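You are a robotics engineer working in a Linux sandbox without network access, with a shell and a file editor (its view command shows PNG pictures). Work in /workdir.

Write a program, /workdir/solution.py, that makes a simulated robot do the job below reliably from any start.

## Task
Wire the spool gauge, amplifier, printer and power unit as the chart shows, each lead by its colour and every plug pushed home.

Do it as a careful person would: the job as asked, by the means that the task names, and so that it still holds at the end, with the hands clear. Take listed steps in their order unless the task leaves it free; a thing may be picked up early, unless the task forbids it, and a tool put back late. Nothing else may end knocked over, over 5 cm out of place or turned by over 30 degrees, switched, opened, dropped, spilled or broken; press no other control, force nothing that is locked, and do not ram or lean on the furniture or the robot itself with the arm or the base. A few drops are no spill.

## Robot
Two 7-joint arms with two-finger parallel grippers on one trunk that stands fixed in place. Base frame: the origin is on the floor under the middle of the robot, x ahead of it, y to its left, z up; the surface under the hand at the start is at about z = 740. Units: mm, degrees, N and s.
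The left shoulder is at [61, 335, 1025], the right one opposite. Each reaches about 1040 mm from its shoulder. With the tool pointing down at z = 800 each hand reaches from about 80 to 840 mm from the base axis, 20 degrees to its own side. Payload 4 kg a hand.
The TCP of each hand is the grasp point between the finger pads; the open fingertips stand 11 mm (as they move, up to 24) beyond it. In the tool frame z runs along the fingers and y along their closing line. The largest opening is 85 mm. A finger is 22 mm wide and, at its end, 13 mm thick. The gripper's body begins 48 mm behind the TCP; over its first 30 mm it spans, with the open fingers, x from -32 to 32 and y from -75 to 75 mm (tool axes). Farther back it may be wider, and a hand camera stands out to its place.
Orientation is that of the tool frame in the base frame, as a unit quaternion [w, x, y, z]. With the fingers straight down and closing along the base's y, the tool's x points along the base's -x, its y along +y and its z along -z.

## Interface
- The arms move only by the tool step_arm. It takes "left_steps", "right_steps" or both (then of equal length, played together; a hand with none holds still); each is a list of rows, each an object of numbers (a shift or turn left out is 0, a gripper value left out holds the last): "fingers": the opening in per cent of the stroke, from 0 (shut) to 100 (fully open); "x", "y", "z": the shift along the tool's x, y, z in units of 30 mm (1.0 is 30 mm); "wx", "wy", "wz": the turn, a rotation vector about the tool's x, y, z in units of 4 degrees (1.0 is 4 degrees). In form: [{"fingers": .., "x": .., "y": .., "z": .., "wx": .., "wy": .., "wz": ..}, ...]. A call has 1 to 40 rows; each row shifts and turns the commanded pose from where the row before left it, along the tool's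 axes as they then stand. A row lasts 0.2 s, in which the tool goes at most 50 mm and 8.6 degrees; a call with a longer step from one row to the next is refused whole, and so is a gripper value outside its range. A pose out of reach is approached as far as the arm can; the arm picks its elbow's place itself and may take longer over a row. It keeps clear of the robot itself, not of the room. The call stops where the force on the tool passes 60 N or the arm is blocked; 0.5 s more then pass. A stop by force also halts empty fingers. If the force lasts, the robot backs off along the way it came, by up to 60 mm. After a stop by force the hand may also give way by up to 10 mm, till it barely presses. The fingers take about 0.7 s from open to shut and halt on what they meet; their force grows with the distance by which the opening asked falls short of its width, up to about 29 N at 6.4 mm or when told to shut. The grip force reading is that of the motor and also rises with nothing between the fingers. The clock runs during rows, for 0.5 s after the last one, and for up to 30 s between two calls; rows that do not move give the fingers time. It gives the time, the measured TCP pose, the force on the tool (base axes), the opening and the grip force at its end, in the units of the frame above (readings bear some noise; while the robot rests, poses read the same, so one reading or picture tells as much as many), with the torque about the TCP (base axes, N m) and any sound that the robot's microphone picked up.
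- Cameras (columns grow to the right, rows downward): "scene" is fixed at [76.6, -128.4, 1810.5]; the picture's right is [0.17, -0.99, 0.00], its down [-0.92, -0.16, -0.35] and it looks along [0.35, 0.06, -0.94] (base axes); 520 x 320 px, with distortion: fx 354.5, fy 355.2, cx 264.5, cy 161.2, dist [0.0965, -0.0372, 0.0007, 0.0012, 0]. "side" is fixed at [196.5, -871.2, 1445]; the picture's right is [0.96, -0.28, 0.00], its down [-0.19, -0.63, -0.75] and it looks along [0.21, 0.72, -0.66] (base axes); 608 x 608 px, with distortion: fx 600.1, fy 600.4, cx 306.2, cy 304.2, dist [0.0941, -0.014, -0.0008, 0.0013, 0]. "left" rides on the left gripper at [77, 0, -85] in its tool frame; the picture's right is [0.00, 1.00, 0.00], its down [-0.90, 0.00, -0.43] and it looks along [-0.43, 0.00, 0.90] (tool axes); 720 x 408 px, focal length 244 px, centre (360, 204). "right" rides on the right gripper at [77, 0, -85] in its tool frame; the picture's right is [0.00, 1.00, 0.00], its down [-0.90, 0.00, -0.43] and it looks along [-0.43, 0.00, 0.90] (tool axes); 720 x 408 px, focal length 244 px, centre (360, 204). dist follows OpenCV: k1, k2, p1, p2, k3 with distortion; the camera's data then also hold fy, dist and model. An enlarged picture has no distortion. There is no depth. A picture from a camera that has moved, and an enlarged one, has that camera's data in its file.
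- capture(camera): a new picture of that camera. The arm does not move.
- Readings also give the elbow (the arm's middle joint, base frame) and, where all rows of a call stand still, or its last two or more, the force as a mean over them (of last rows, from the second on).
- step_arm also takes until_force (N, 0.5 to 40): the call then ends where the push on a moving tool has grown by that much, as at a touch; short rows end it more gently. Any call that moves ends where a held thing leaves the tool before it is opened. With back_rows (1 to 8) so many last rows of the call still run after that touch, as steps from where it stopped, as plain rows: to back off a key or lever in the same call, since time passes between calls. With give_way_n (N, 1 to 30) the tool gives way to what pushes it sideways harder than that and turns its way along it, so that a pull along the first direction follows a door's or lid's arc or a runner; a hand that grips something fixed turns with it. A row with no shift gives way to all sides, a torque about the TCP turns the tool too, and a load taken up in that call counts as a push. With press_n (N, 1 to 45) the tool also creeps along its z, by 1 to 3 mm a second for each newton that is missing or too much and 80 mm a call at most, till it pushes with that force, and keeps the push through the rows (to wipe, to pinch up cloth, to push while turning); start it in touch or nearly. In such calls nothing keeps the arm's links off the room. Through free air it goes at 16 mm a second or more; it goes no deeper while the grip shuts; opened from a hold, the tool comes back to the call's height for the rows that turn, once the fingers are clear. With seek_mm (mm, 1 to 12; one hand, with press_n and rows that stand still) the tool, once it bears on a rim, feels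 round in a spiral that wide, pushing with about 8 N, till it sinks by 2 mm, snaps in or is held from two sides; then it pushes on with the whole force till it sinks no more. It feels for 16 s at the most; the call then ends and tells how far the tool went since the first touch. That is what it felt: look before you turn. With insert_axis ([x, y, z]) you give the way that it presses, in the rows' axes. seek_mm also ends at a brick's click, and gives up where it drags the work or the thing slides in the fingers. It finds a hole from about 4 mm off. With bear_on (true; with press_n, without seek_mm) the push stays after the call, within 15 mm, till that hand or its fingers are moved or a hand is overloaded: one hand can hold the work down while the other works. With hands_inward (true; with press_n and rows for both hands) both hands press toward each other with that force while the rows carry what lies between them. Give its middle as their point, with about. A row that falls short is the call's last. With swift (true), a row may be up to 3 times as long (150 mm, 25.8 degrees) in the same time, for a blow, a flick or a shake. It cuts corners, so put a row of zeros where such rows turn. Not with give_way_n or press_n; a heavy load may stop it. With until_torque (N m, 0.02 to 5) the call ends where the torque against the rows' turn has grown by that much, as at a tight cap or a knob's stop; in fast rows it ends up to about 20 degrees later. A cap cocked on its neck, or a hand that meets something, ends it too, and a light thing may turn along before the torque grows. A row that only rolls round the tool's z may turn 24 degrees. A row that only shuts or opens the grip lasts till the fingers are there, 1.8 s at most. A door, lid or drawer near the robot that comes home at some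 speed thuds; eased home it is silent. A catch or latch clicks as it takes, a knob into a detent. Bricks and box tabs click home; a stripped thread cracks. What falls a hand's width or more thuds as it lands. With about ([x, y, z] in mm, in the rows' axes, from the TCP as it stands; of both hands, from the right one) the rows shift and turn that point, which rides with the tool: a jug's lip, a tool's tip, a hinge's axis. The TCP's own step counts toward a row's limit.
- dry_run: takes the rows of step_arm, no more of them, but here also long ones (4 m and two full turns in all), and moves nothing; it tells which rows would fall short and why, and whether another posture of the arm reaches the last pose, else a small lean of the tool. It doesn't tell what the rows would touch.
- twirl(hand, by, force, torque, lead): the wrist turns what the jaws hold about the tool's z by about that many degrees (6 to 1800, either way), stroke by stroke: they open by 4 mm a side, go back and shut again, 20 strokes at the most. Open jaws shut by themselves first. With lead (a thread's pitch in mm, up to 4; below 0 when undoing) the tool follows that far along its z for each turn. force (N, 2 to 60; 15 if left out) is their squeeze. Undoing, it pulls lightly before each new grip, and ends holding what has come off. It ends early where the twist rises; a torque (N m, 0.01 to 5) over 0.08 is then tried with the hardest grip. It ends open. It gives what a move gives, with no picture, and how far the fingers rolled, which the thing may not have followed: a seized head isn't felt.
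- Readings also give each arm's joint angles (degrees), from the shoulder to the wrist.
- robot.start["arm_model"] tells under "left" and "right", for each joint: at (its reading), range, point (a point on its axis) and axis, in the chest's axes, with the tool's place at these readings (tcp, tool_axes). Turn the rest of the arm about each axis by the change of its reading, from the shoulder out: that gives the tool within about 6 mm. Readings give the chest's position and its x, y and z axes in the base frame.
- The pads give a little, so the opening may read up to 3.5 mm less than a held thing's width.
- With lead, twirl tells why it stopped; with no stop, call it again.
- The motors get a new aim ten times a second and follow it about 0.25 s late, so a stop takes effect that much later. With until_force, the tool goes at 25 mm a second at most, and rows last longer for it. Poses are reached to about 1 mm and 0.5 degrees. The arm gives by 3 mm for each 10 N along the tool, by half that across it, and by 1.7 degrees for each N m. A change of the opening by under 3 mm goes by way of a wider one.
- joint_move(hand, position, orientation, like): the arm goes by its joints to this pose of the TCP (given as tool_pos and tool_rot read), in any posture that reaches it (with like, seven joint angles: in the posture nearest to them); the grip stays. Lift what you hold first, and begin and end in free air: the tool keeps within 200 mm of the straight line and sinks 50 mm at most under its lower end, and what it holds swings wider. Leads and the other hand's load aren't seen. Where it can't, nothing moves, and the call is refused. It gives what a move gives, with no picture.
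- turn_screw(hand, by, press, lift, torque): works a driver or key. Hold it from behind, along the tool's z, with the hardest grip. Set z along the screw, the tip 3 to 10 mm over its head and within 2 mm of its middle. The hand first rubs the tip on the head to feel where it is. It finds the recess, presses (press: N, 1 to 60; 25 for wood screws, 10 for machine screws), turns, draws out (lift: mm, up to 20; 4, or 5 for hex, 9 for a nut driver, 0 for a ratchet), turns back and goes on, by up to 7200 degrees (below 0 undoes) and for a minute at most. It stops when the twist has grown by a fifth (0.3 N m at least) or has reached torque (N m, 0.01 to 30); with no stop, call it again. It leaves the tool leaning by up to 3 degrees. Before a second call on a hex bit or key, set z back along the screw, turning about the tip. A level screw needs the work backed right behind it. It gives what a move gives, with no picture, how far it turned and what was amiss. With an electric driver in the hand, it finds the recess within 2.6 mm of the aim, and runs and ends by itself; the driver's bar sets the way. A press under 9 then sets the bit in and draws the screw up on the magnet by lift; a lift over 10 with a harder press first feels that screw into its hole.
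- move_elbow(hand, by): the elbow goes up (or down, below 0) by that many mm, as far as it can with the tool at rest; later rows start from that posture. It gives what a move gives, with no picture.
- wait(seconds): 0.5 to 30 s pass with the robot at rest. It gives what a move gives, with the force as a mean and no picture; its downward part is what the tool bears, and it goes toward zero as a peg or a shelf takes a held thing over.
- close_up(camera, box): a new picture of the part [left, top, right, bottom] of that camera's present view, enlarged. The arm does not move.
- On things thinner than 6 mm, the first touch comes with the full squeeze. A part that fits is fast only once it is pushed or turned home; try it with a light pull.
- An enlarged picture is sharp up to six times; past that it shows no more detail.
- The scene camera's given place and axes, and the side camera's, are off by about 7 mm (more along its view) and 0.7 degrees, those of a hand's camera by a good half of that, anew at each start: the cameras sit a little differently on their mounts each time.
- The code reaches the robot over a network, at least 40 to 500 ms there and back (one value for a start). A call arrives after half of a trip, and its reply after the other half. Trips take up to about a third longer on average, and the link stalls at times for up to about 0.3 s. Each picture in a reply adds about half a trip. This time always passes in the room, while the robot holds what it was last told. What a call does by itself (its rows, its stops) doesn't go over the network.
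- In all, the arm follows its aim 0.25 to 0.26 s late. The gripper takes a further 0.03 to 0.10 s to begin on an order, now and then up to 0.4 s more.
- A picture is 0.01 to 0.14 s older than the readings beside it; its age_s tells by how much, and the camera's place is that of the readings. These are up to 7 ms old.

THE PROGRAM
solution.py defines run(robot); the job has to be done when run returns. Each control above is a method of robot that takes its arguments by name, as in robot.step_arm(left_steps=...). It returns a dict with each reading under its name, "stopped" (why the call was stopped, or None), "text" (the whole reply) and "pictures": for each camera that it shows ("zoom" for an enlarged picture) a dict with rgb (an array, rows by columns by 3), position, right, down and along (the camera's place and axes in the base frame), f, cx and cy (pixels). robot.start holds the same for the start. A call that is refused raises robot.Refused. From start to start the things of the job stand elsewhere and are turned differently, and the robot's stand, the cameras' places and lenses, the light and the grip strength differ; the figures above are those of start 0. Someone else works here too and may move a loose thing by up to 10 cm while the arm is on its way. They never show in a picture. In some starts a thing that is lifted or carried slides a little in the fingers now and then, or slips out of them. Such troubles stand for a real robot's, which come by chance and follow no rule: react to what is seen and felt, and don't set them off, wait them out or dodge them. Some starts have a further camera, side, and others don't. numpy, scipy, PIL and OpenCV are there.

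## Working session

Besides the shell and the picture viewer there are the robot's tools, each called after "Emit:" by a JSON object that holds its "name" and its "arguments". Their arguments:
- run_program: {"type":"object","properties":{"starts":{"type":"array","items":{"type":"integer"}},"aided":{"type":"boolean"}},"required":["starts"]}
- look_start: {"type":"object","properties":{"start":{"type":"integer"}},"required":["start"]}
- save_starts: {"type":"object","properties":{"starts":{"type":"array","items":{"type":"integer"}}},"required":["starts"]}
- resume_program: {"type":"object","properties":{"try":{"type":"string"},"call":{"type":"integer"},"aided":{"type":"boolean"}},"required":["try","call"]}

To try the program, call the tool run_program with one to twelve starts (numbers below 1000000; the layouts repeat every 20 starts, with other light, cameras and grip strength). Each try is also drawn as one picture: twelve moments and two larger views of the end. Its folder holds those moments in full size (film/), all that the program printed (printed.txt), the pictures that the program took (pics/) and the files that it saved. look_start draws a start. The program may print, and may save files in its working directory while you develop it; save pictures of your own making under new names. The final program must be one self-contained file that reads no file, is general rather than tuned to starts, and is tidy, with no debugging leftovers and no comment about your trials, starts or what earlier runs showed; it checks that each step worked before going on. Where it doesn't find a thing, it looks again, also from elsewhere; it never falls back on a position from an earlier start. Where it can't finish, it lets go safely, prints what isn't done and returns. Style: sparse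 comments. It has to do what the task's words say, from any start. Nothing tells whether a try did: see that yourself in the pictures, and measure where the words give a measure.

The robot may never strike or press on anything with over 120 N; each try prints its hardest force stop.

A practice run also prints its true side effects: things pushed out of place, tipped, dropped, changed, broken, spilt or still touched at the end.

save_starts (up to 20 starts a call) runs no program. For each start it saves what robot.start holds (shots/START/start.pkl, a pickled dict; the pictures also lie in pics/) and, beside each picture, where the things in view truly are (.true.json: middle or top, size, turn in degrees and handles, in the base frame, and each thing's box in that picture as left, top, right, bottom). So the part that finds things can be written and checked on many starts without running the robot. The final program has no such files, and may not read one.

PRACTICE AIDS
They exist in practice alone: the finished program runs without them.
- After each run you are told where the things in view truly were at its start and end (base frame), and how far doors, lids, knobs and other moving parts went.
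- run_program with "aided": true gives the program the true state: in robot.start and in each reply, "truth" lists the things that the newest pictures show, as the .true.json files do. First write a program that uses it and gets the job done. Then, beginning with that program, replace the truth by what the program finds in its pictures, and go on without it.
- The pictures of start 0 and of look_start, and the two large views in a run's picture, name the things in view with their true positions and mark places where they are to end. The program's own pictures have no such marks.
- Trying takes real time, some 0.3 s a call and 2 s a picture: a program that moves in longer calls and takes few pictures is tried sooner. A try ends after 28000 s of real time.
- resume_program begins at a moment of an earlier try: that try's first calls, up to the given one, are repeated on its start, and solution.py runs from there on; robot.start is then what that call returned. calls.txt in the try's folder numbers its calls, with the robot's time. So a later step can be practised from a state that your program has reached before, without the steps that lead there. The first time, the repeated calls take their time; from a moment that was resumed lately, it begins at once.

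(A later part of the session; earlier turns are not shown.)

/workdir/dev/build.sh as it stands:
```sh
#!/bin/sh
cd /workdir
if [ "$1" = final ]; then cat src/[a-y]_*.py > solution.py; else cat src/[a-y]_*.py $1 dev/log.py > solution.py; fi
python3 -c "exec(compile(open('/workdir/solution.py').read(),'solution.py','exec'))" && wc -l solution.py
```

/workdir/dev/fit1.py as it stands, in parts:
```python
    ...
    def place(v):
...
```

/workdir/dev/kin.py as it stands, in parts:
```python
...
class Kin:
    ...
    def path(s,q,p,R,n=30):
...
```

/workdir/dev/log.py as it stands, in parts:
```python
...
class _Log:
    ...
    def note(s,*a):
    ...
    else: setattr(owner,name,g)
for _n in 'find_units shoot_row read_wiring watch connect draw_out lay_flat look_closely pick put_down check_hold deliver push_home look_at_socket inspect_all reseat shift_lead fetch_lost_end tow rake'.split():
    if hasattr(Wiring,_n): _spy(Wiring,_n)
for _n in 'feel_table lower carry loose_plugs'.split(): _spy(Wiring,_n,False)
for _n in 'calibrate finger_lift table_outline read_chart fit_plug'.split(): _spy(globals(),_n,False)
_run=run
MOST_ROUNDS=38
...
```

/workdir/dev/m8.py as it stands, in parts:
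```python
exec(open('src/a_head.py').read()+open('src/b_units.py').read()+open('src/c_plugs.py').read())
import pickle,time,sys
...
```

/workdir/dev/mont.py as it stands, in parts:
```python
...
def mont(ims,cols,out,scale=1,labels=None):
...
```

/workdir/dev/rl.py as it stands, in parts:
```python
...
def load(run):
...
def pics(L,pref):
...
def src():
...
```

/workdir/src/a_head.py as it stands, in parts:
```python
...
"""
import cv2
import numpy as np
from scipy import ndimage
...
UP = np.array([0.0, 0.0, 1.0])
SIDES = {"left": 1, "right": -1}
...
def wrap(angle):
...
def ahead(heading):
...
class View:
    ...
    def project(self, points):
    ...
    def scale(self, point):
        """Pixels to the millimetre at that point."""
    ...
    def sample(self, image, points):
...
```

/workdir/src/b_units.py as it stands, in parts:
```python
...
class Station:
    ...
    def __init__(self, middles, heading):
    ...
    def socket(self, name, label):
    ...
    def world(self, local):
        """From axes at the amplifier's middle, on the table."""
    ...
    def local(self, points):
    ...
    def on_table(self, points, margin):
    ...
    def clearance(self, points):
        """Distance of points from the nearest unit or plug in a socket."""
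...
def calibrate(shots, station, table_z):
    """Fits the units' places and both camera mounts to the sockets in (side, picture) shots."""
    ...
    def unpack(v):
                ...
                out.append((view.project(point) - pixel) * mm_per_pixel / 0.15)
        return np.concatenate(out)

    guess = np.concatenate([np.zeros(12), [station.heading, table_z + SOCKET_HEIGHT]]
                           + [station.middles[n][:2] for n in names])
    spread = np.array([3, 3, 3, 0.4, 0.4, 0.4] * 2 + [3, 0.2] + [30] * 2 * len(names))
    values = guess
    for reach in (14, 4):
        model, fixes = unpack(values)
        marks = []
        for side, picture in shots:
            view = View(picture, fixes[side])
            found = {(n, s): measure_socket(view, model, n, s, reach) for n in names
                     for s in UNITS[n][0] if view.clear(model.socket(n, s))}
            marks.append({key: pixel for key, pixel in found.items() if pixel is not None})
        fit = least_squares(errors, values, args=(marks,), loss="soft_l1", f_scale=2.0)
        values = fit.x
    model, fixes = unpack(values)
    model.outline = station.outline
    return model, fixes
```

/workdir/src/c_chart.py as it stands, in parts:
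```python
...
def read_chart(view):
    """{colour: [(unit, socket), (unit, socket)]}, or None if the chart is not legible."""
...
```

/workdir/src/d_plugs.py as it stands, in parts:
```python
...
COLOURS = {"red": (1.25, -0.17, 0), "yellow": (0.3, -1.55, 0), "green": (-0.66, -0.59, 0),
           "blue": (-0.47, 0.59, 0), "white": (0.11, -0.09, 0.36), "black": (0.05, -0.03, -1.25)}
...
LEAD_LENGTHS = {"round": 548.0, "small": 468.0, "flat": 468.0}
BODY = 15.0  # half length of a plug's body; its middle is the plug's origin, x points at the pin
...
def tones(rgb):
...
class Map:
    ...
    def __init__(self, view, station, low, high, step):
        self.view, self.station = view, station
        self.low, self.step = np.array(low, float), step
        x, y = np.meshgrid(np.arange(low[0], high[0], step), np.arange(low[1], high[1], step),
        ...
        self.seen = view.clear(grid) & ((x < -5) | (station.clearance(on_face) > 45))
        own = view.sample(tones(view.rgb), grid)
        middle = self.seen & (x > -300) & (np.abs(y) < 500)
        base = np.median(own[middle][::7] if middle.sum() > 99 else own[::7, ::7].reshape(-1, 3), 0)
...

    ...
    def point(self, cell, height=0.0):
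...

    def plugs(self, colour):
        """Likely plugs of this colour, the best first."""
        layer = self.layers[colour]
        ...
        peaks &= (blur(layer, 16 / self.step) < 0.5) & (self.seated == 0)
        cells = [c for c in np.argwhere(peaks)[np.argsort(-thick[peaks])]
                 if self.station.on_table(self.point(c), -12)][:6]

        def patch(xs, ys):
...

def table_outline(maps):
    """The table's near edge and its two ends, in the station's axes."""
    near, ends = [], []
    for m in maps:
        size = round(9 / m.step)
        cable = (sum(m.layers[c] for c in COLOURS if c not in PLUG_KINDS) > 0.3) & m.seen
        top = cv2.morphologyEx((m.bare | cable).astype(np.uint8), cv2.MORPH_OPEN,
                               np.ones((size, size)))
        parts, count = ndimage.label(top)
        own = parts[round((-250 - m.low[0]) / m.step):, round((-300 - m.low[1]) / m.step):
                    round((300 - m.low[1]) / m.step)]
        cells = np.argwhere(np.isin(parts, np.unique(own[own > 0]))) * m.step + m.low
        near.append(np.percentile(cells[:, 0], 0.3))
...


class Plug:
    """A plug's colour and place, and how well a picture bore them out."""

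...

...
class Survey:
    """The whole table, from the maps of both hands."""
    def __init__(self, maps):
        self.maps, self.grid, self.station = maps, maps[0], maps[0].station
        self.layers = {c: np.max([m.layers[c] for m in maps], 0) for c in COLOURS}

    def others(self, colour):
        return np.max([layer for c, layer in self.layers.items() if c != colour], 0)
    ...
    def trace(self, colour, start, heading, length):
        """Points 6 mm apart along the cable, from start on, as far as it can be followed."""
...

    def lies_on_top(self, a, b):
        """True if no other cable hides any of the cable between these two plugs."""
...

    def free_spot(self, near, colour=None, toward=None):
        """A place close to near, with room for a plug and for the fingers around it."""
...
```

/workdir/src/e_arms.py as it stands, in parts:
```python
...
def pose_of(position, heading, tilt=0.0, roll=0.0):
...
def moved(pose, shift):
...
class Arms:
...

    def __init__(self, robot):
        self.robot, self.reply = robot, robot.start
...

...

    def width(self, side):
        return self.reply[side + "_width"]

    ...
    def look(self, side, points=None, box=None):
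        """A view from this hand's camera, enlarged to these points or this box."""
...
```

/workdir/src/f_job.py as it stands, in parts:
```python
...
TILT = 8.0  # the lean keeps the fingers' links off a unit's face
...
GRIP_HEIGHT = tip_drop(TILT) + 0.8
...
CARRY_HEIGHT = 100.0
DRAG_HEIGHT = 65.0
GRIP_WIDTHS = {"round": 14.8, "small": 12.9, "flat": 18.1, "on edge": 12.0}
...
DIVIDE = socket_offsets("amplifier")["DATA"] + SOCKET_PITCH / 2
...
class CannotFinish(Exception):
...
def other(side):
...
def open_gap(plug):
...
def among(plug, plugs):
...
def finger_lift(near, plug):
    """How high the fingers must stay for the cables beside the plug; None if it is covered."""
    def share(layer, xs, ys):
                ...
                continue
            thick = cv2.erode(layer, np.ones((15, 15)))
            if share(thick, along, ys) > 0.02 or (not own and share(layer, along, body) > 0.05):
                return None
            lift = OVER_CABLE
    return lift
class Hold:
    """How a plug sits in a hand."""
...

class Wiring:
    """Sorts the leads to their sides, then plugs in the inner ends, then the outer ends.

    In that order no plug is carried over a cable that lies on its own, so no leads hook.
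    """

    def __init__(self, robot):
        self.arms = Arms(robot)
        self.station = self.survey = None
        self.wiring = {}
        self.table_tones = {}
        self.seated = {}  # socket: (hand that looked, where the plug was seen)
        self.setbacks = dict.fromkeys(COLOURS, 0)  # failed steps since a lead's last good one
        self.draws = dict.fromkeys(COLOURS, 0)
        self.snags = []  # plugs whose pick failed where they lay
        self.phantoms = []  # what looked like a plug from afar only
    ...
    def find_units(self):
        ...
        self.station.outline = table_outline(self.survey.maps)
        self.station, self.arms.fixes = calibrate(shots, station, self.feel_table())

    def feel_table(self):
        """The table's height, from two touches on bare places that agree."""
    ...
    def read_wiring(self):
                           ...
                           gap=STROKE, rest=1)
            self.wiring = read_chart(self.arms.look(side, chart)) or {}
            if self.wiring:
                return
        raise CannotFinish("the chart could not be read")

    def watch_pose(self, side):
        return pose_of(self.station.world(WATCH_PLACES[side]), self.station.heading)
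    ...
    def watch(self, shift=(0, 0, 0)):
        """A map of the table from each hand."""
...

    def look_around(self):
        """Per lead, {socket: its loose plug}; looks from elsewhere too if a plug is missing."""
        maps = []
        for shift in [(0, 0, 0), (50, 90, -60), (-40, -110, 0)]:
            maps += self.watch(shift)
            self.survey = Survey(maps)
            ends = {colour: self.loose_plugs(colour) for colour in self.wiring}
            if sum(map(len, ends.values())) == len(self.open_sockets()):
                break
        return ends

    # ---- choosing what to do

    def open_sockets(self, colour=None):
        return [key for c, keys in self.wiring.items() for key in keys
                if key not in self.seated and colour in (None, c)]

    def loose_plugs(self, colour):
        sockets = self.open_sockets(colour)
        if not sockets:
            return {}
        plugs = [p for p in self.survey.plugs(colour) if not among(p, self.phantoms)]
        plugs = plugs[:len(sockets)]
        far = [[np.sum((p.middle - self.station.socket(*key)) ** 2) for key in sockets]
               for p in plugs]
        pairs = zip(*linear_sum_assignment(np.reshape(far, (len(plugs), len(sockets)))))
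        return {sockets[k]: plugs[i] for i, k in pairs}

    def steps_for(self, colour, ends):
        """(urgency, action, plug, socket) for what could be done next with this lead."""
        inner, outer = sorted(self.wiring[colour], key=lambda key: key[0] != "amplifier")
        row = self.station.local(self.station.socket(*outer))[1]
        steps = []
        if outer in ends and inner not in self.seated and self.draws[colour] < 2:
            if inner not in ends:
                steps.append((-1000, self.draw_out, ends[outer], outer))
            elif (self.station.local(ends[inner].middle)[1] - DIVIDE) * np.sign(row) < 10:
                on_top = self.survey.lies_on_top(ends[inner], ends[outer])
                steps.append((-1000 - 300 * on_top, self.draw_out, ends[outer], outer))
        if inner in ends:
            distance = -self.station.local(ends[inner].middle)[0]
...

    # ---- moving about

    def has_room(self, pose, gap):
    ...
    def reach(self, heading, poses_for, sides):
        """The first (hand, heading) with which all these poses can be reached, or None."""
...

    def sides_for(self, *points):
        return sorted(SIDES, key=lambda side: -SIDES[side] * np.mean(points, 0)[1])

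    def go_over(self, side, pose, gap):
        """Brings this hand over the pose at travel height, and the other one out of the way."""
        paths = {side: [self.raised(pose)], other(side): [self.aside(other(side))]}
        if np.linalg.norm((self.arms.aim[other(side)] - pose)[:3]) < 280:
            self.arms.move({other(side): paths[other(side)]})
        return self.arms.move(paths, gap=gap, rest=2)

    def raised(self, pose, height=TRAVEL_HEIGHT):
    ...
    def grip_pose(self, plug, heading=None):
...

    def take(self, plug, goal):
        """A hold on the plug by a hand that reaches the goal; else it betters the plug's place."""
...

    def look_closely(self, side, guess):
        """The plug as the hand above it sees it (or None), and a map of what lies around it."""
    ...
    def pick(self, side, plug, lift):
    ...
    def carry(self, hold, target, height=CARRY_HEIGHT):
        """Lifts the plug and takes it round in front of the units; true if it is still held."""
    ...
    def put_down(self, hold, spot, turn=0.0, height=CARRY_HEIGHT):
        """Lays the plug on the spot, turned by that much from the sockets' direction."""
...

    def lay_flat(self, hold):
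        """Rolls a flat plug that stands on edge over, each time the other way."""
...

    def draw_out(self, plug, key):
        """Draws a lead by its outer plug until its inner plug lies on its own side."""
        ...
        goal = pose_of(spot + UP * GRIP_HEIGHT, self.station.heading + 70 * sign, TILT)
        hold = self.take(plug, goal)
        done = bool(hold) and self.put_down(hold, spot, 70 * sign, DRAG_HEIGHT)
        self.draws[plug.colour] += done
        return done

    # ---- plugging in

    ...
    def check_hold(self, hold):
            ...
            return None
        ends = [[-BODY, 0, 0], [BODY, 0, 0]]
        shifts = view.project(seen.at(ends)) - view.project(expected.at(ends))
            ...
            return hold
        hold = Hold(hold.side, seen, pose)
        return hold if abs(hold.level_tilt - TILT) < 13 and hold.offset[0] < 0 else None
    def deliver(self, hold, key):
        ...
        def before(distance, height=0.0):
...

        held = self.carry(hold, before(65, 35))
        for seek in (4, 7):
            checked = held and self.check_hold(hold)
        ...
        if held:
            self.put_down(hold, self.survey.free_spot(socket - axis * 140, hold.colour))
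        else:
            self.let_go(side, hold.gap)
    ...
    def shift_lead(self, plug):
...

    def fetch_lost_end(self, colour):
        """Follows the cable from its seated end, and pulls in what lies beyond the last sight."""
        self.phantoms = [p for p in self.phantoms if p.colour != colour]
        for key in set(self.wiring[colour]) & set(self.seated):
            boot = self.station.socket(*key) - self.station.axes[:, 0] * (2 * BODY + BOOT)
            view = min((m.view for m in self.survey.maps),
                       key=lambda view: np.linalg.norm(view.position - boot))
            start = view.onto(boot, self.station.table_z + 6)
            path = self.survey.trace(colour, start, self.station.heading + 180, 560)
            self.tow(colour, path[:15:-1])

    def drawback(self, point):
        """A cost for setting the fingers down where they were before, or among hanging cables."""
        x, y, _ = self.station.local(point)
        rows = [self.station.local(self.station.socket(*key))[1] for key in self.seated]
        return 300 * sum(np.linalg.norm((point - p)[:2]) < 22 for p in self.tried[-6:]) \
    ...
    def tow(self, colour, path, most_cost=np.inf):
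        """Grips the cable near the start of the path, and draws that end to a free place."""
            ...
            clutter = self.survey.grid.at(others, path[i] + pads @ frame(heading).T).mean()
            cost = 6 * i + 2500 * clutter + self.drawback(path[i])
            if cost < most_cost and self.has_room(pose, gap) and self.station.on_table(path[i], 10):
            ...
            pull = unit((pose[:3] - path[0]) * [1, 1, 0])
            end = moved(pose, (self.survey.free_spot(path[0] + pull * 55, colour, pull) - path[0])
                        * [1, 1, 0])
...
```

View /workdir/v/m.png

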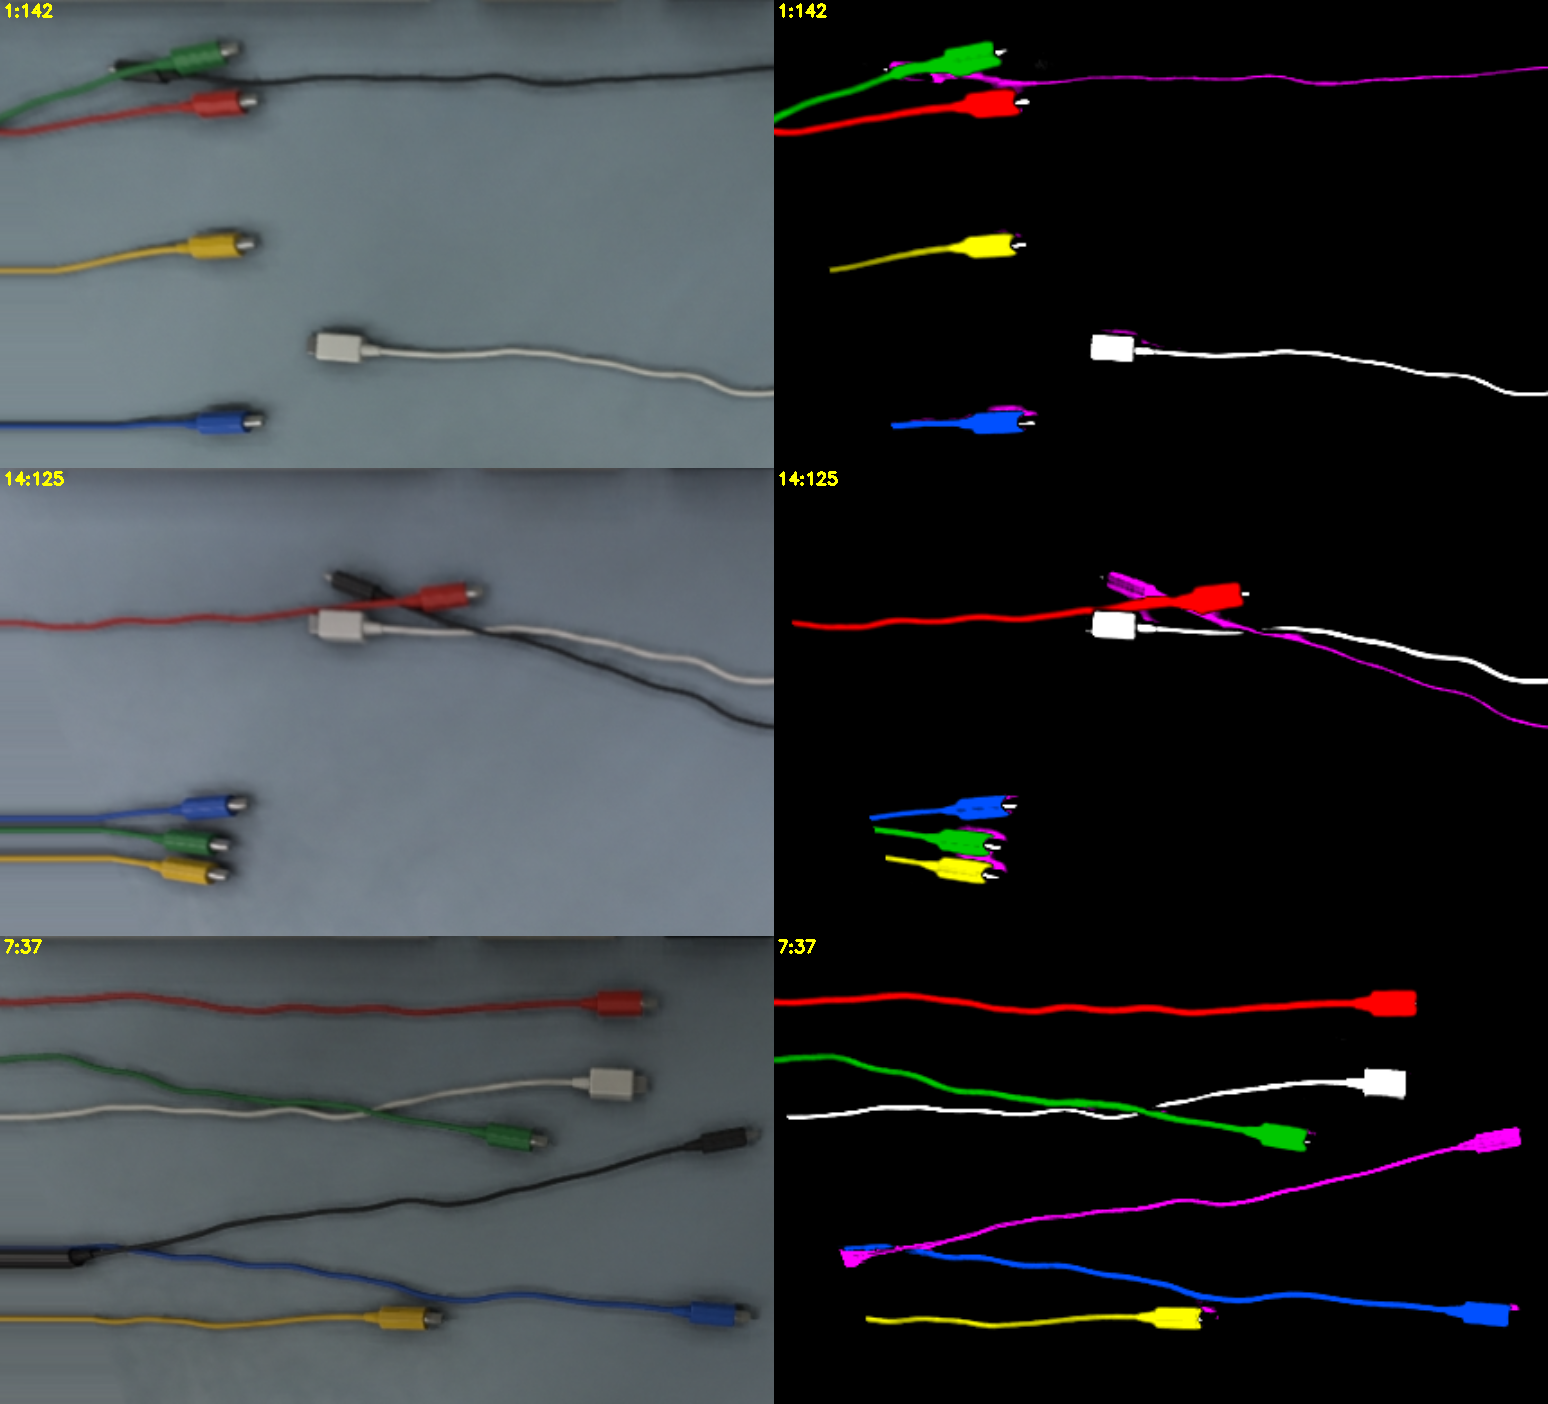

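```bash
cd /workdir && cp -r src old/src8 && python3 - <<'E'
import re
def sub(path, old, new):
    s=open(path).read(); assert s.count(old)==1,(path,old[:60],s.count(old)); open(path,'w').write(s.replace(old,new))
def between(path,a,b,new):
    s=open(path).read(); i=s.index(a); j=s.index(b,i); open(path,'w').write(s[:i]+new+s[j:])
D='src/d_plugs.py';F='src/f_job.py';B='src/b_units.py';E='src/e_arms.py';A='src/a_head.py'
sub(A,'import cv2\n','from functools import partial\n\nimport cv2\n')
sub(B,'''    model, fixes = unpack(values)
    model.outline = station.outline
    return model, fixes
''','''    return unpack(values)
''')
sub(D,'''        own = view.sample(tones(view.rgb), grid)
''','''        if station.outline:
            self.seen &= station.on_table(grid, -2)
        own = view.sample(tones(view.rgb), grid)
''')
sub(D,'''        cells = [c for c in np.argwhere(peaks)[np.argsort(-thick[peaks])]
                 if self.station.on_table(self.point(c), -12)][:6]
''','''        cells = np.argwhere(peaks)[np.argsort(-thick[peaks])[:6]]
''')
sub(D,'''    def plugs(self, colour):
        """Likely plugs of this colour, the best first."""''','''    def pieces(self, colour):
        """The unbroken stretches of this lead, numbered from 1."""
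        parts, _ = ndimage.label(self.layers[colour] > 0.35, np.ones((3, 3)))
        spans = [max(s.stop - s.start for s in box) for box in ndimage.find_objects(parts)]
        return parts * (np.array([0, *spans]) * self.step > 24)[parts]

    def covers(self, upper, lower):
        """True if one lead hides a part of the other."""
        over, under = self.pieces(upper), self.pieces(lower)
        contacts, count = ndimage.label(
            cv2.dilate((over > 0).astype(np.uint8), np.ones((9, 9)))
            & cv2.dilate((under > 0).astype(np.uint8), np.ones((21, 21))))
        return any(len(set(under[contacts == i + 1]) - {0}) > 1 for i in range(count))

    def plugs(self, colour):
        """Likely plugs of this colour, the best first."""''')
between(D,'def table_outline','class Plug:','''def table_outline(maps):
    """The table's near edge and its two ends, in the station's axes."""
    bare = np.any([m.bare for m in maps], 0)
    xs, ys = (low + maps[0].step * np.arange(n) for low, n in zip(maps[0].low, bare.shape))
    across = ndimage.median_filter(bare[:, np.abs(ys) < 450].mean(1), 21)
    along = ndimage.median_filter(bare[(xs > -280) & (xs < -40)].mean(0), 21)
    return (xs[(across < 0.3) & (xs < -150)].max(initial=xs[0]),
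            ys[(along < 0.3) & (ys < 0)].max(initial=ys[0]),
            ys[(along < 0.3) & (ys > 0)].min(initial=ys[-1]))


''')
between(D,'    def lies_on_top','    def free_spot','''    def trace_back(self, colour, known):
        """The cable from its farthest point in sight back toward this known end."""
        cells = np.argwhere(np.any([m.pieces(colour) for m in self.maps], 0))
        points = self.station.world(np.insert(self.grid.low + cells * self.grid.step, 2, 0, -1))
        points = points[self.station.on_table(points, 5) & (self.station.clearance(points) > 12)]
        if not len(points):
            return points
        start = points[np.linalg.norm(points - known, axis=1).argmax()]
        return max((self.trace(colour, start, h, 420) for h in range(0, 360, 45)), key=len)

    def covers(self, upper, lower):
        return any(m.covers(upper, lower) for m in self.maps)

''')
sub(E,'''    def width(self, side):''','''    def distance(self, side, points):
        """How far these points lie from the arm's upright first axis."""
        start = self.robot.start
        axis = np.add(start["chest position"], start["arm_model"][side]["point"][0])
        return np.linalg.norm((np.array(points) - axis)[:, :2], axis=1)

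    def width(self, side):''')

sub(F,'''            thick = cv2.erode(layer, np.ones((15, 15)))
            if share(thick, along, ys) > 0.02 or (not own and share(layer, along, body) > 0.05):
''','''            thick = cv2.erode(layer, np.ones((15, 15)))
            if share(thick, along, ys + 3 * sign) > 0.02 \\
                    or (not own and share(layer, along, body) > 0.05):
''')
between(F,'class Wiring:','    def __init__(self, robot)','''class Wiring:
    """Draws the leads to their sides, then plugs in the inner ends, then the outer ends.

    The inner ends are those at the amplifier. In that order the leads seldom hook each other.
    """

''')
sub(F,'''        self.wiring = {}
        self.table_tones''','''        self.wiring = {}  # colour: (inner socket, outer socket)
        self.ends = {}  # colour: {open socket: the loose plug that belongs in it}
        self.table_tones''')
sub(F,'''        self.draws = dict.fromkeys(COLOURS, 0)
''','''        self.draws_left = dict.fromkeys(COLOURS, 2)
''')
sub(F,'''calibrate(shots, station, self.feel_table())
''','''calibrate(shots, station, self.feel_table())
        self.station.outline = table_outline(self.watch())
''')
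sub(F,'''            self.wiring = read_chart(self.arms.look(side, chart)) or {}
            if self.wiring:
                return
''','''            wiring = read_chart(self.arms.look(side, chart))
            if wiring:
                self.wiring = {colour: sorted(keys, key=lambda key: key[0] != "amplifier")
                               for colour, keys in wiring.items()}
                return
''')
between(F,'    def look_around','    # ---- moving about','''    def look_around(self):
        """Finds the loose plugs; looks from elsewhere too if one is missing."""
        maps = []
        for shift in [(0, 0, 0), (50, 90, -60), (-40, -110, 0)]:
            maps += self.watch(shift)
            self.survey = Survey(maps)
            self.ends = {colour: self.loose_plugs(colour) for colour in self.wiring}
            if sum(map(len, self.ends.values())) == len(self.open_sockets()):
                break

    # ---- choosing what to do

    def open_sockets(self, colour=None):
        return [key for c, keys in self.wiring.items() for key in keys
                if key not in self.seated and colour in (None, c)]

    def side_of(self, colour):
        """1 for a lead that runs to the left of the amplifier, -1 for one to the right."""
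        return np.sign(self.station.local(self.station.socket(*self.wiring[colour][1]))[1])

    def loose_plugs(self, colour):
        def misfit(plug, key):
            outward = ahead(plug.heading) @ self.station.axes[:, 1] * self.side_of(colour)
            return np.linalg.norm(plug.middle - self.station.socket(*key)) \\
                + 150 * outward * (1 if key[0] == "amplifier" else -1)

        sockets = self.open_sockets(colour)
        if not sockets:
            return {}
        plugs = [p for p in self.survey.plugs(colour) if not among(p, self.phantoms)]
        plugs = plugs[:len(sockets)]
        costs = np.reshape([misfit(p, key) for p in plugs for key in sockets], (-1, len(sockets)))
        return {sockets[k]: plugs[i] for i, k in zip(*linear_sum_assignment(costs))}

    def steps_for(self, colour):
        """(rank, action) for what could be done next with this lead; low ranks come first."""
        (inner, outer), ends, side = self.wiring[colour], self.ends[colour], self.side_of(colour)
        beside = [c for c in self.wiring if self.side_of(c) == side and c != colour]
        opposite = [c for c in self.wiring if self.side_of(c) != side]
        places = {key: self.station.local(plug.middle) for key, plug in ends.items()}
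        clear = {key for key, plug in ends.items() if plug.score > 0.62}
        steps = []
        if inner not in self.seated and outer in clear and self.draws_left[colour] and (
                inner not in clear or (places[inner][1] - DIVIDE) * side < -15):
            depth = -np.mean([places[key][0] for key in clear])
            on_top = any(self.survey.covers(colour, c) for c in beside if len(self.ends[c]) == 2)
            steps.append((depth + 50 * on_top, partial(self.draw_out, ends[outer])))
        if inner in ends:
            depth = -places[inner][0]
            pinned = any(self.survey.covers(c, colour) for c in opposite)
            rank = max(depth - 60, 170 + depth / 10) + 400 * len(steps) + 1000 * pinned
            steps.append((rank + 150 * (inner not in clear),
                          partial(self.connect, ends[inner], inner)))
        if outer in ends:
            early = any(self.wiring[c][0] not in self.seated for c in [colour, *beside])
            rank = 600 + abs(self.station.local(self.station.socket(*outer))[1]) + 2000 * early
            steps.append((rank + 400 * (outer not in clear),
                          partial(self.connect, ends[outer], outer)))
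        if len(ends) < len(self.open_sockets(colour)):
            steps.append((590 if inner in self.seated else 1500,
                          partial(self.fetch_lost_end, colour)))
        steps.sort(key=lambda step: step[0])
        stuck = self.setbacks[colour] - 3
        if steps and stuck > 0:
            return [(steps[0][0] + 150 * stuck, steps[(stuck + 1) // 2 % len(steps)][1])]
        return steps

    def next_step(self):
        self.look_around()
        steps = [(*step, colour) for colour in self.wiring for step in self.steps_for(colour)]
        _, action, colour = min(steps, key=lambda step: step[0])
        self.setbacks[colour] = 0 if action() else self.setbacks[colour] + 1

''')
between(F,'    def sides_for','    def go_over','''    def sides_for(self, *points):
        """The hands, the handier first: an arm folds up badly close to its own foot."""
        def effort(side):
            distances = self.arms.distance(side, points)
            return max(400 - distances.min(), 0) + 3 * max(distances.max() - 680, 0) \\
                + 0.1 * distances.mean()
        return sorted(SIDES, key=effort)

''')
between(F,'    def take(self','    def look_closely','''    def plan_pick(self, plug, goal):
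        """(hand, its heading, whether it can go on to the goal), or None."""
        def picking(heading, *after):
            grip = self.grip_pose(plug, heading)
            return [self.raised(grip), grip, self.raised(grip), *after]

        if among(plug, self.snags) or not self.station.on_table(plug.middle, 10):
            return None
        sides = self.sides_for(plug.middle, goal[:3])
        for turn, after in [(0, [goal]), (0, []), (180, [])]:
            plan = self.has_room(self.grip_pose(plug, plug.heading + turn), open_gap(plug)) \\
                and self.reach(plug.heading + turn, lambda h: picking(h, *after), sides)
            if plan:
                return *plan, bool(after)
        return None

    def take(self, plug, goal):
        """A hold on the plug by a hand that reaches the goal; else it betters the plug's place."""
        for _ in range(3):
            plan = self.plan_pick(plug, goal)
            if not plan:
                break
            side, heading, direct = plan
            self.go_over(side, moved(self.grip_pose(plug, heading), ahead(heading) * 20),
                         open_gap(plug))
            seen, near = self.look_closely(side, plug)
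            if seen is None:
                self.phantoms.append(plug)
                return None
            turn = wrap(seen.heading - plug.heading)
            settled = np.linalg.norm(seen.middle - plug.middle) < 20 and abs(turn) < 25
            plug, target = seen, Plug(seen.colour, seen.middle, heading + turn, kind=seen.kind)
            if not settled or not self.has_room(self.grip_pose(target), open_gap(plug)):
                continue
            lift = finger_lift(near, target)
            if lift is None:
                break
            hold = self.pick(side, target, lift)
            if hold is None:
                self.snags.append(plug)
            elif hold.kind == "on edge":
                self.lay_flat(hold)
            elif direct:
                return hold
            else:
                self.set_aside(hold, plug, goal[:3], wrap(target.heading - plug.heading))
            return None
        self.shift_lead(plug)
        return None

''')
sub(F,'''    def lay_flat(self, hold):''','''    def set_aside(self, hold, origin, goal, twist=0.0):
        """Lays the plug down half way to the goal; twist is the hand's turn against the plug."""
        turn = wrap(origin.heading - self.station.heading) / 2
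        spot = self.survey.free_spot((origin.middle + goal) / 2, hold.colour)
        self.put_down(hold, spot, wrap(turn + twist))

    def lay_flat(self, hold):''')
between(F,'    def draw_out','    # ---- plugging in','''    def draw_out(self, plug):
        """Draws a lead by its outer plug until its inner plug lies on its own side."""
        sign, lane = self.side_of(plug.colour), self.station.local(plug.middle)[0]
        end = self.station.world([lane, DIVIDE + sign * (20 + LEAD_LENGTHS[plug.kind]), 0])
        spot = self.survey.free_spot(end, plug.colour, self.station.axes[:, 1] * sign)
        goal = pose_of(spot + UP * GRIP_HEIGHT, self.station.heading + 70 * sign, TILT)
        hold = self.take(plug, goal)
        done = bool(hold) and self.put_down(hold, spot, 70 * sign, DRAG_HEIGHT)
        self.draws_left[plug.colour] -= done
        return done

''')
sub(F,'''        hold = self.take(plug, goal)
        return bool(hold) and self.deliver(hold, key)
''','''        self.draws_left[plug.colour] = 0
        hold = self.take(plug, goal)
        return bool(hold) and self.deliver(hold, key)
''')
between(F,'        ends = [[-BODY, 0, 0], [BODY, 0, 0]]','        hold = Hold(hold.side, seen, pose)','''        if abs(seen.pitch - expected.pitch) < 9:
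            shift = view.project(seen.middle) - view.project(expected.middle)
            if abs(shift[1]) < 3 * view.scale(seen.middle):
                return hold
            seen.pitch = expected.pitch
''')
sub(F,'''        held = self.carry(hold, before(65, 35))
''','''        origin = hold.plug(self.arms.aim[side])
        held = self.carry(hold, before(65, 35))
''')
sub(F,'''            self.put_down(hold, self.survey.free_spot(socket - axis * 140, hold.colour))
''','''            self.set_aside(hold, origin, socket - axis * 140)
''')
between(F,'    def fetch_lost_end','    def drawback','''    def fetch_lost_end(self, colour):
        """Shifts the cable where it goes out of sight."""
        self.phantoms = [p for p in self.phantoms if p.colour != colour]
        known = [self.station.socket(*key) for key in self.wiring[colour] if key in self.seated] \\
            + [plug.middle for plug in self.ends[colour].values()] + [self.station.world([0, 0, 0])]
        self.tow(colour, self.survey.trace_back(colour, known[0]))

    def may_back_up(self, colour, start, direction):
        """False if the stiff cable, moved this way, could push its far plug off the table."""
        for plug in self.ends[colour].values():
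            if np.linalg.norm((plug.middle - start)[:2]) > 80:
                return self.station.on_table(plug.middle + 80 * direction, 25)
        return len(self.open_sockets(colour)) < 2 or not self.station.on_table(start, 100)

''')
sub(F,'cost = 6 * i + 2500 * clutter','cost = 6 * i + 7000 * clutter')
sub(F,'''            end = moved(pose, (self.survey.free_spot(path[0] + pull * 55''','''            if not self.may_back_up(colour, path[0], pull):
                pull = -pull
            end = moved(pose, (self.survey.free_spot(path[0] + pull * 55''')
sub(F,'DRAG_HEIGHT = 65.0','DRAG_HEIGHT = 55.0')
sub('dev/log.py',"for _n in 'feel_table lower carry loose_plugs'","for _n in 'feel_table lower carry loose_plugs may_back_up'")
sub('dev/log.py',"put_down check_hold","put_down set_aside check_hold")
sub('dev/log.py',"_run=run","""def _steps(self,colour,f=Wiring.steps_for):
    r=f(self,colour)
    if r: LOG.note('   # steps',colour,[(int(a),b.func.__name__ if 0 else getattr(b,'keywords',0) and 0 or len(b.args)) for a,b in r])
    return r
Wiring.steps_for=_steps
_run=run""")
E
dev/build.sh; grep -n 'rake' src/f_job.py | head
cat > dev/under.py <<'E'
import sys,time; sys.path.insert(0,'/workdir/dev')
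from rl import *
g=src();ims=[];labs=[]
for a in sys.argv[1:]:
    run,n=a.split(':');run='008_start'+run
    L=load(run);sv,fixes=pickle.load(open(f'/workdir/runs/{run}/cal.pkl','rb'))
    st=g['Station'](sv['middles'],sv['heading'])
    P=[p for p in pics(L,('watch',)) if p[0]>=int(n)-1][:2]
    mk=lambda:[g['Map'](g['View'](p[3],fixes[p[2]]),st,(-400,-700),(0,700),1.25) for p in P]
    st.outline=g['table_outline'](mk());S=g['Survey'](mk());t=time.time()
    C=list(g['COLOURS'])
    r=[f'{u[:3]}>{l[:3]}' for u in C for l in C if u!=l and S.covers(u,l)]
    print(a,np.round(st.outline).tolist(),r,round(time.time()-t,1))
    x,y=np.meshgrid(np.arange(0,-340,-1.1),np.arange(520,-500,-1.1),indexing='ij')
    grid=st.world(np.stack([x,y,0*x+6],-1))
    o=[m.view.sample(m.view.rgb,grid) for m in S.maps]
    ims.append(np.where((y>0)[...,None],*o)[...,::-1].copy());labs.append(a+' '+' '.join(r))
mont(ims,2,'/workdir/v/m.png',1,labs)
E
python3 dev/under.py 0:37 1:37 1:162 2:37 3:37 4:38 5:37 7:37 14:40 14:125
```

```text
1611 solution.py
100:        self.tried = []  # places where a cable was towed or raked
596:        done = cramped and (self.tow(plug.colour, path[:22], 400) or self.rake(path[:30]))
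658:    def rake(self, path):
0:37 [-345.0, -602.0, 591.0] ['bla>gre'] 1.0
1:37 [-345.0, -604.0, 591.0] ['gre>red', 'gre>bla'] 0.8
1:162 [-345.0, -604.0, 591.0] [] 1.1
2:37 [-344.0, -600.0, 592.0] ['yel>whi', 'gre>yel'] 1.1
3:37 [-344.0, -599.0, 592.0] ['red>bla', 'gre>red', 'gre>bla', 'blu>whi', 'bla>red', 'bla>gre'] 1.0
4:38 [-344.0, -600.0, 592.0] ['bla>whi'] 0.8
5:37 [-344.0, -601.0, 594.0] ['red>gre', 'red>bla', 'yel>blu', 'blu>yel'] 0.7
7:37 [-345.0, -600.0, 590.0] ['gre>whi', 'bla>blu'] 0.7
14:40 [-345.0, -605.0, 591.0] ['red>bla', 'yel>blu', 'blu>gre'] 0.7
14:125 [-345.0, -605.0, 591.0] ['red>bla', 'yel>blu', 'gre>yel', 'gre>bla', 'blu>gre', 'whi>red', 'bla>whi'] 0.7
```

View /workdir/v/m.png

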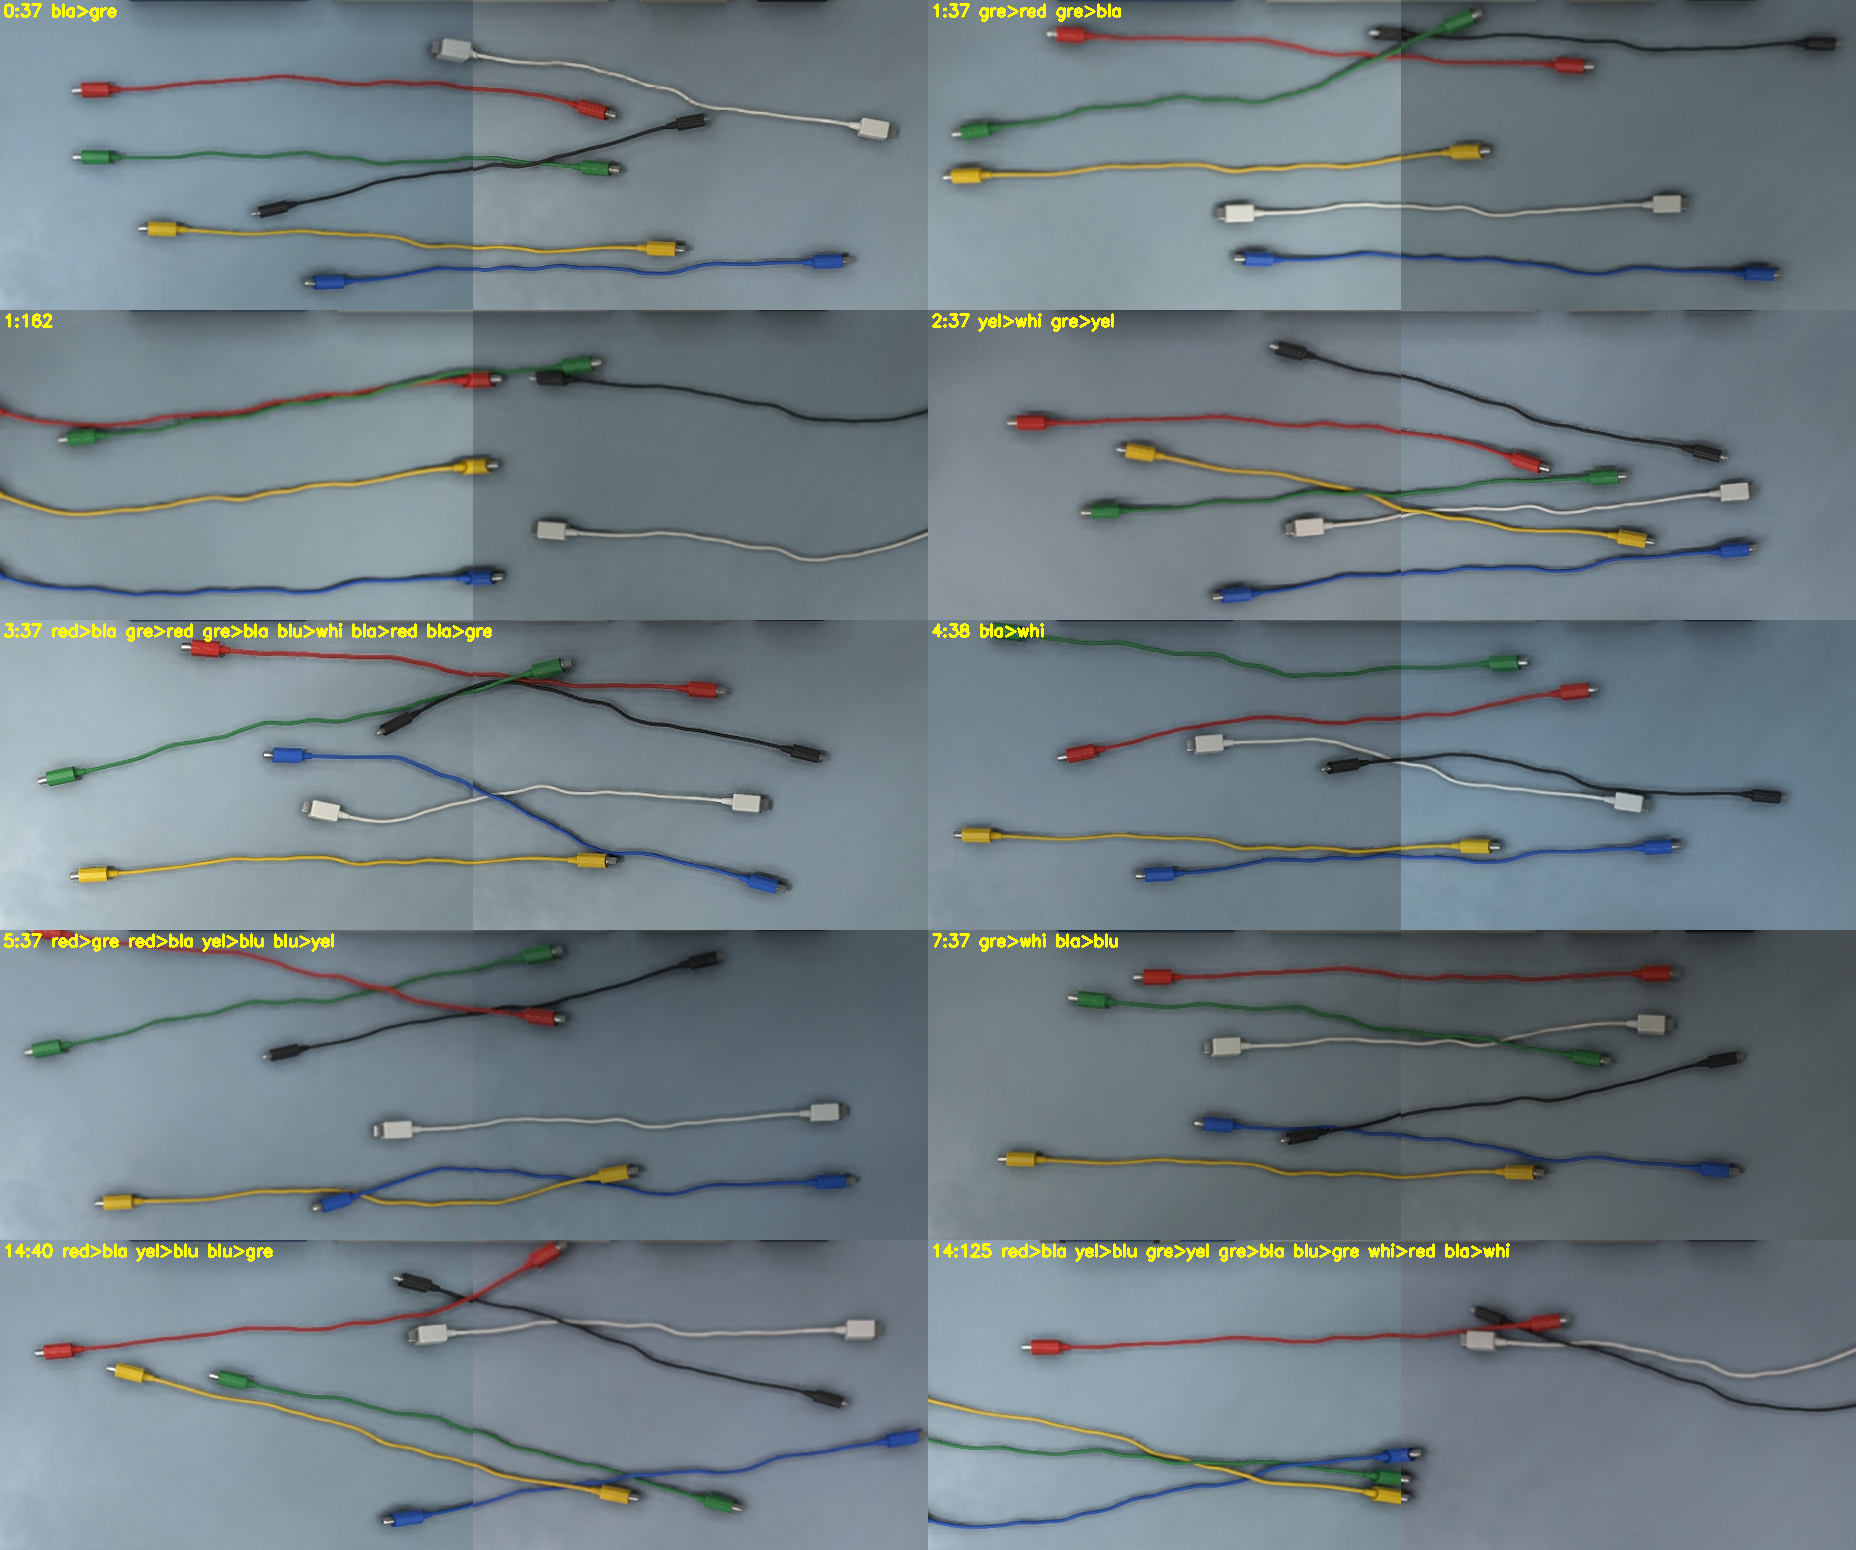

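```bash
cd /workdir && cat > dev/ed.py <<'E'
def sub(path, old, new):
    s=open(path).read(); assert s.count(old)==1,(path,old[:60],s.count(old)); open(path,'w').write(s.replace(old,new))
def between(path,a,b,new):
    s=open(path).read(); i=s.index(a); j=s.index(b,i); open(path,'w').write(s[:i]+new+s[j:])
D='src/d_plugs.py';F='src/f_job.py';B='src/b_units.py';E='src/e_arms.py';A='src/a_head.py';C='src/c_chart.py'
E
python3 - <<'E'
exec(open('dev/ed.py').read())
between(D,'    def covers(self, upper, lower):\n        """True','    def plugs(self, colour):\n        """Likely','')
sub(D,'self.step > 24)[parts]','self.step > 29)[parts]')
sub(D,'''for m in maps], 0) for c in COLOURS}
''','''for m in maps], 0) for c in COLOURS}
        self.pieces = {c: [m.pieces(c) for m in maps] for c in COLOURS}
''')
sub(D,'np.any([m.pieces(colour) for m in self.maps], 0)','np.any(self.pieces[colour], 0)')
sub(D,'''        return any(m.covers(upper, lower) for m in self.maps)
''','''        """True if the one lead hides a part of the other."""
        for over, under in zip(self.pieces[upper], self.pieces[lower]):
            count, contacts = cv2.connectedComponents(
                cv2.dilate((over > 0).astype(np.uint8), np.ones((9, 9)))
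                & cv2.dilate((under > 0).astype(np.uint8), np.ones((21, 21))))
            if any(len(set(under[contacts == i]) - {0}) > 1 for i in range(1, count)):
                return True
        return False
''')
E
dev/build.sh; python3 dev/under.py 3:37 14:125
cat > dev/dry.py <<'E'
"""offline check of the planner on a logged state"""
import sys; sys.path.insert(0,'/workdir/dev')
from rl import *
g=src();np.set_printoptions(precision=0,suppress=True)
for a in sys.argv[1:]:
    run,n=a.split(':')
    L=load(run);sv,fixes=pickle.load(open(f'/workdir/runs/{run}/cal.pkl','rb'))
    st=g['Station'](sv['middles'],sv['heading'])
    P=[p for p in pics(L,('watch',)) if p[0]>=int(n)-1][:2]
    mk=lambda:[g['Map'](g['View'](p[3],fixes[p[2]]),st,(-400,-700),(0,700),1.25) for p in P]
    st.outline=g['table_outline'](mk())
    class R: start=L[0][4]
    W=g['Wiring'](R);W.station=st
    W.wiring={c:[('amplifier',i),o] for c,i,o in [('red','2',('gauge','A')),('yellow','4',('gauge','B')),('green','1',('gauge','C')),('blue','3',('gauge','D')),('white','DATA',('printer','DATA')),('black','12 V',('power unit','12 V'))]}
    W.survey=g['Survey'](mk());W.ends={c:W.loose_plugs(c) for c in W.wiring}
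    for c in W.wiring:
        p=W.survey.trace_back(c,st.world([0,0,0]))
        print(c,{k[1]:(p.middle[:2],p.heading) for k,p in W.ends[c].items()},[(int(r),f.func.__name__) for r,f in W.steps_for(c)],len(p),p[:1],W.sides_for(*[p.middle for p in W.ends[c].values()]))
E
python3 dev/dry.py 008_start3:37 008_start4:178 | sed 's/array//g; s/np.float64//g'
```

```text
1611 solution.py
3:37 [-344.0, -599.0, 592.0] ['red>bla', 'gre>red', 'gre>bla', 'blu>whi', 'bla>red', 'bla>gre'] 0.1
14:125 [-345.0, -605.0, 591.0] ['red>bla', 'yel>blu', 'gre>yel', 'gre>bla', 'blu>gre', 'whi>red', 'bla>whi'] 0.1
red {'A': (([608., 141.]), (85.0)), '2': (([ 564., -408.]), (-95.0))} [(53, 'draw_out'), (1577, 'connect'), (2951, 'connect')] 70 [[606. 156. 740.]] ['right', 'left']
yellow {'4': (([ 376., -288.]), (-90.0)), 'B': (([358., 263.]), (95.0))} [(272, 'draw_out'), (603, 'connect'), (2903, 'connect')] 70 [[352. 277. 740.]] ['right', 'left']
green {'1': (([ 588., -238.]), (-75.0)), 'C': (([467., 300.]), (100.0))} [(161, 'draw_out'), (1575, 'connect'), (2855, 'connect')] 70 [[461. 313. 740.]] ['right', 'left']
blue {'D': (([490.,  49.]), (90.0)), '3': (([ 352., -475.]), (-105.0))} [(218, 'draw_out'), (628, 'connect'), (2807, 'connect')] 70 [[ 342. -488.  740.]] ['right', 'left']
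white {'DATA': (([ 439., -456.]), (-95.0))} [(204, 'draw_out'), (1590, 'connect'), (2829, 'connect')] 70 [[ 432. -469.  740.]] ['right', 'left']
black {'12 V': (([ 492., -521.]), (-105.0))} [(130, 'draw_out'), (1581, 'connect'), (2949, 'connect')] 70 [[ 493. -542.  740.]] ['right', 'left']
red {'A': (([443., 541.]), (75.0)), '2': (([491.,  -5.]), (-85.0))} [(179, 'connect'), (2952, 'connect')] 70 [[443. 557. 740.]] ['left', 'right']
yellow {'4': (([343.,  -8.]), (-95.0)), 'B': (([354., 543.]), (70.0))} [(194, 'connect'), (2904, 'connect')] 70 [[352. 560. 740.]] ['left', 'right']
green {'C': (([477., 559.]), (90.0)), '1': (([571., 152.]), (0.0))} [(171, 'connect'), (2856, 'connect')] 70 [[476. 575. 740.]] ['left', 'right']
blue {'3': (([321., -14.]), (-90.0)), 'D': (([307., 535.]), (70.0))} [(208, 'connect'), (2808, 'connect')] 70 [[306. 556. 740.]] ['left', 'right']
white {'DATA': (([ 354., -554.]), (-75.0))} [(188, 'connect'), (2830, 'connect')] 70 [[ 351. -568.  740.]] ['right', 'left']
black {'12 V': (([ 364., -531.]), (125.0))} [(334, 'draw_out'), (742, 'connect'), (2950, 'connect')] 53 [[ 415. -602.  740.]] ['right', 'left']
```

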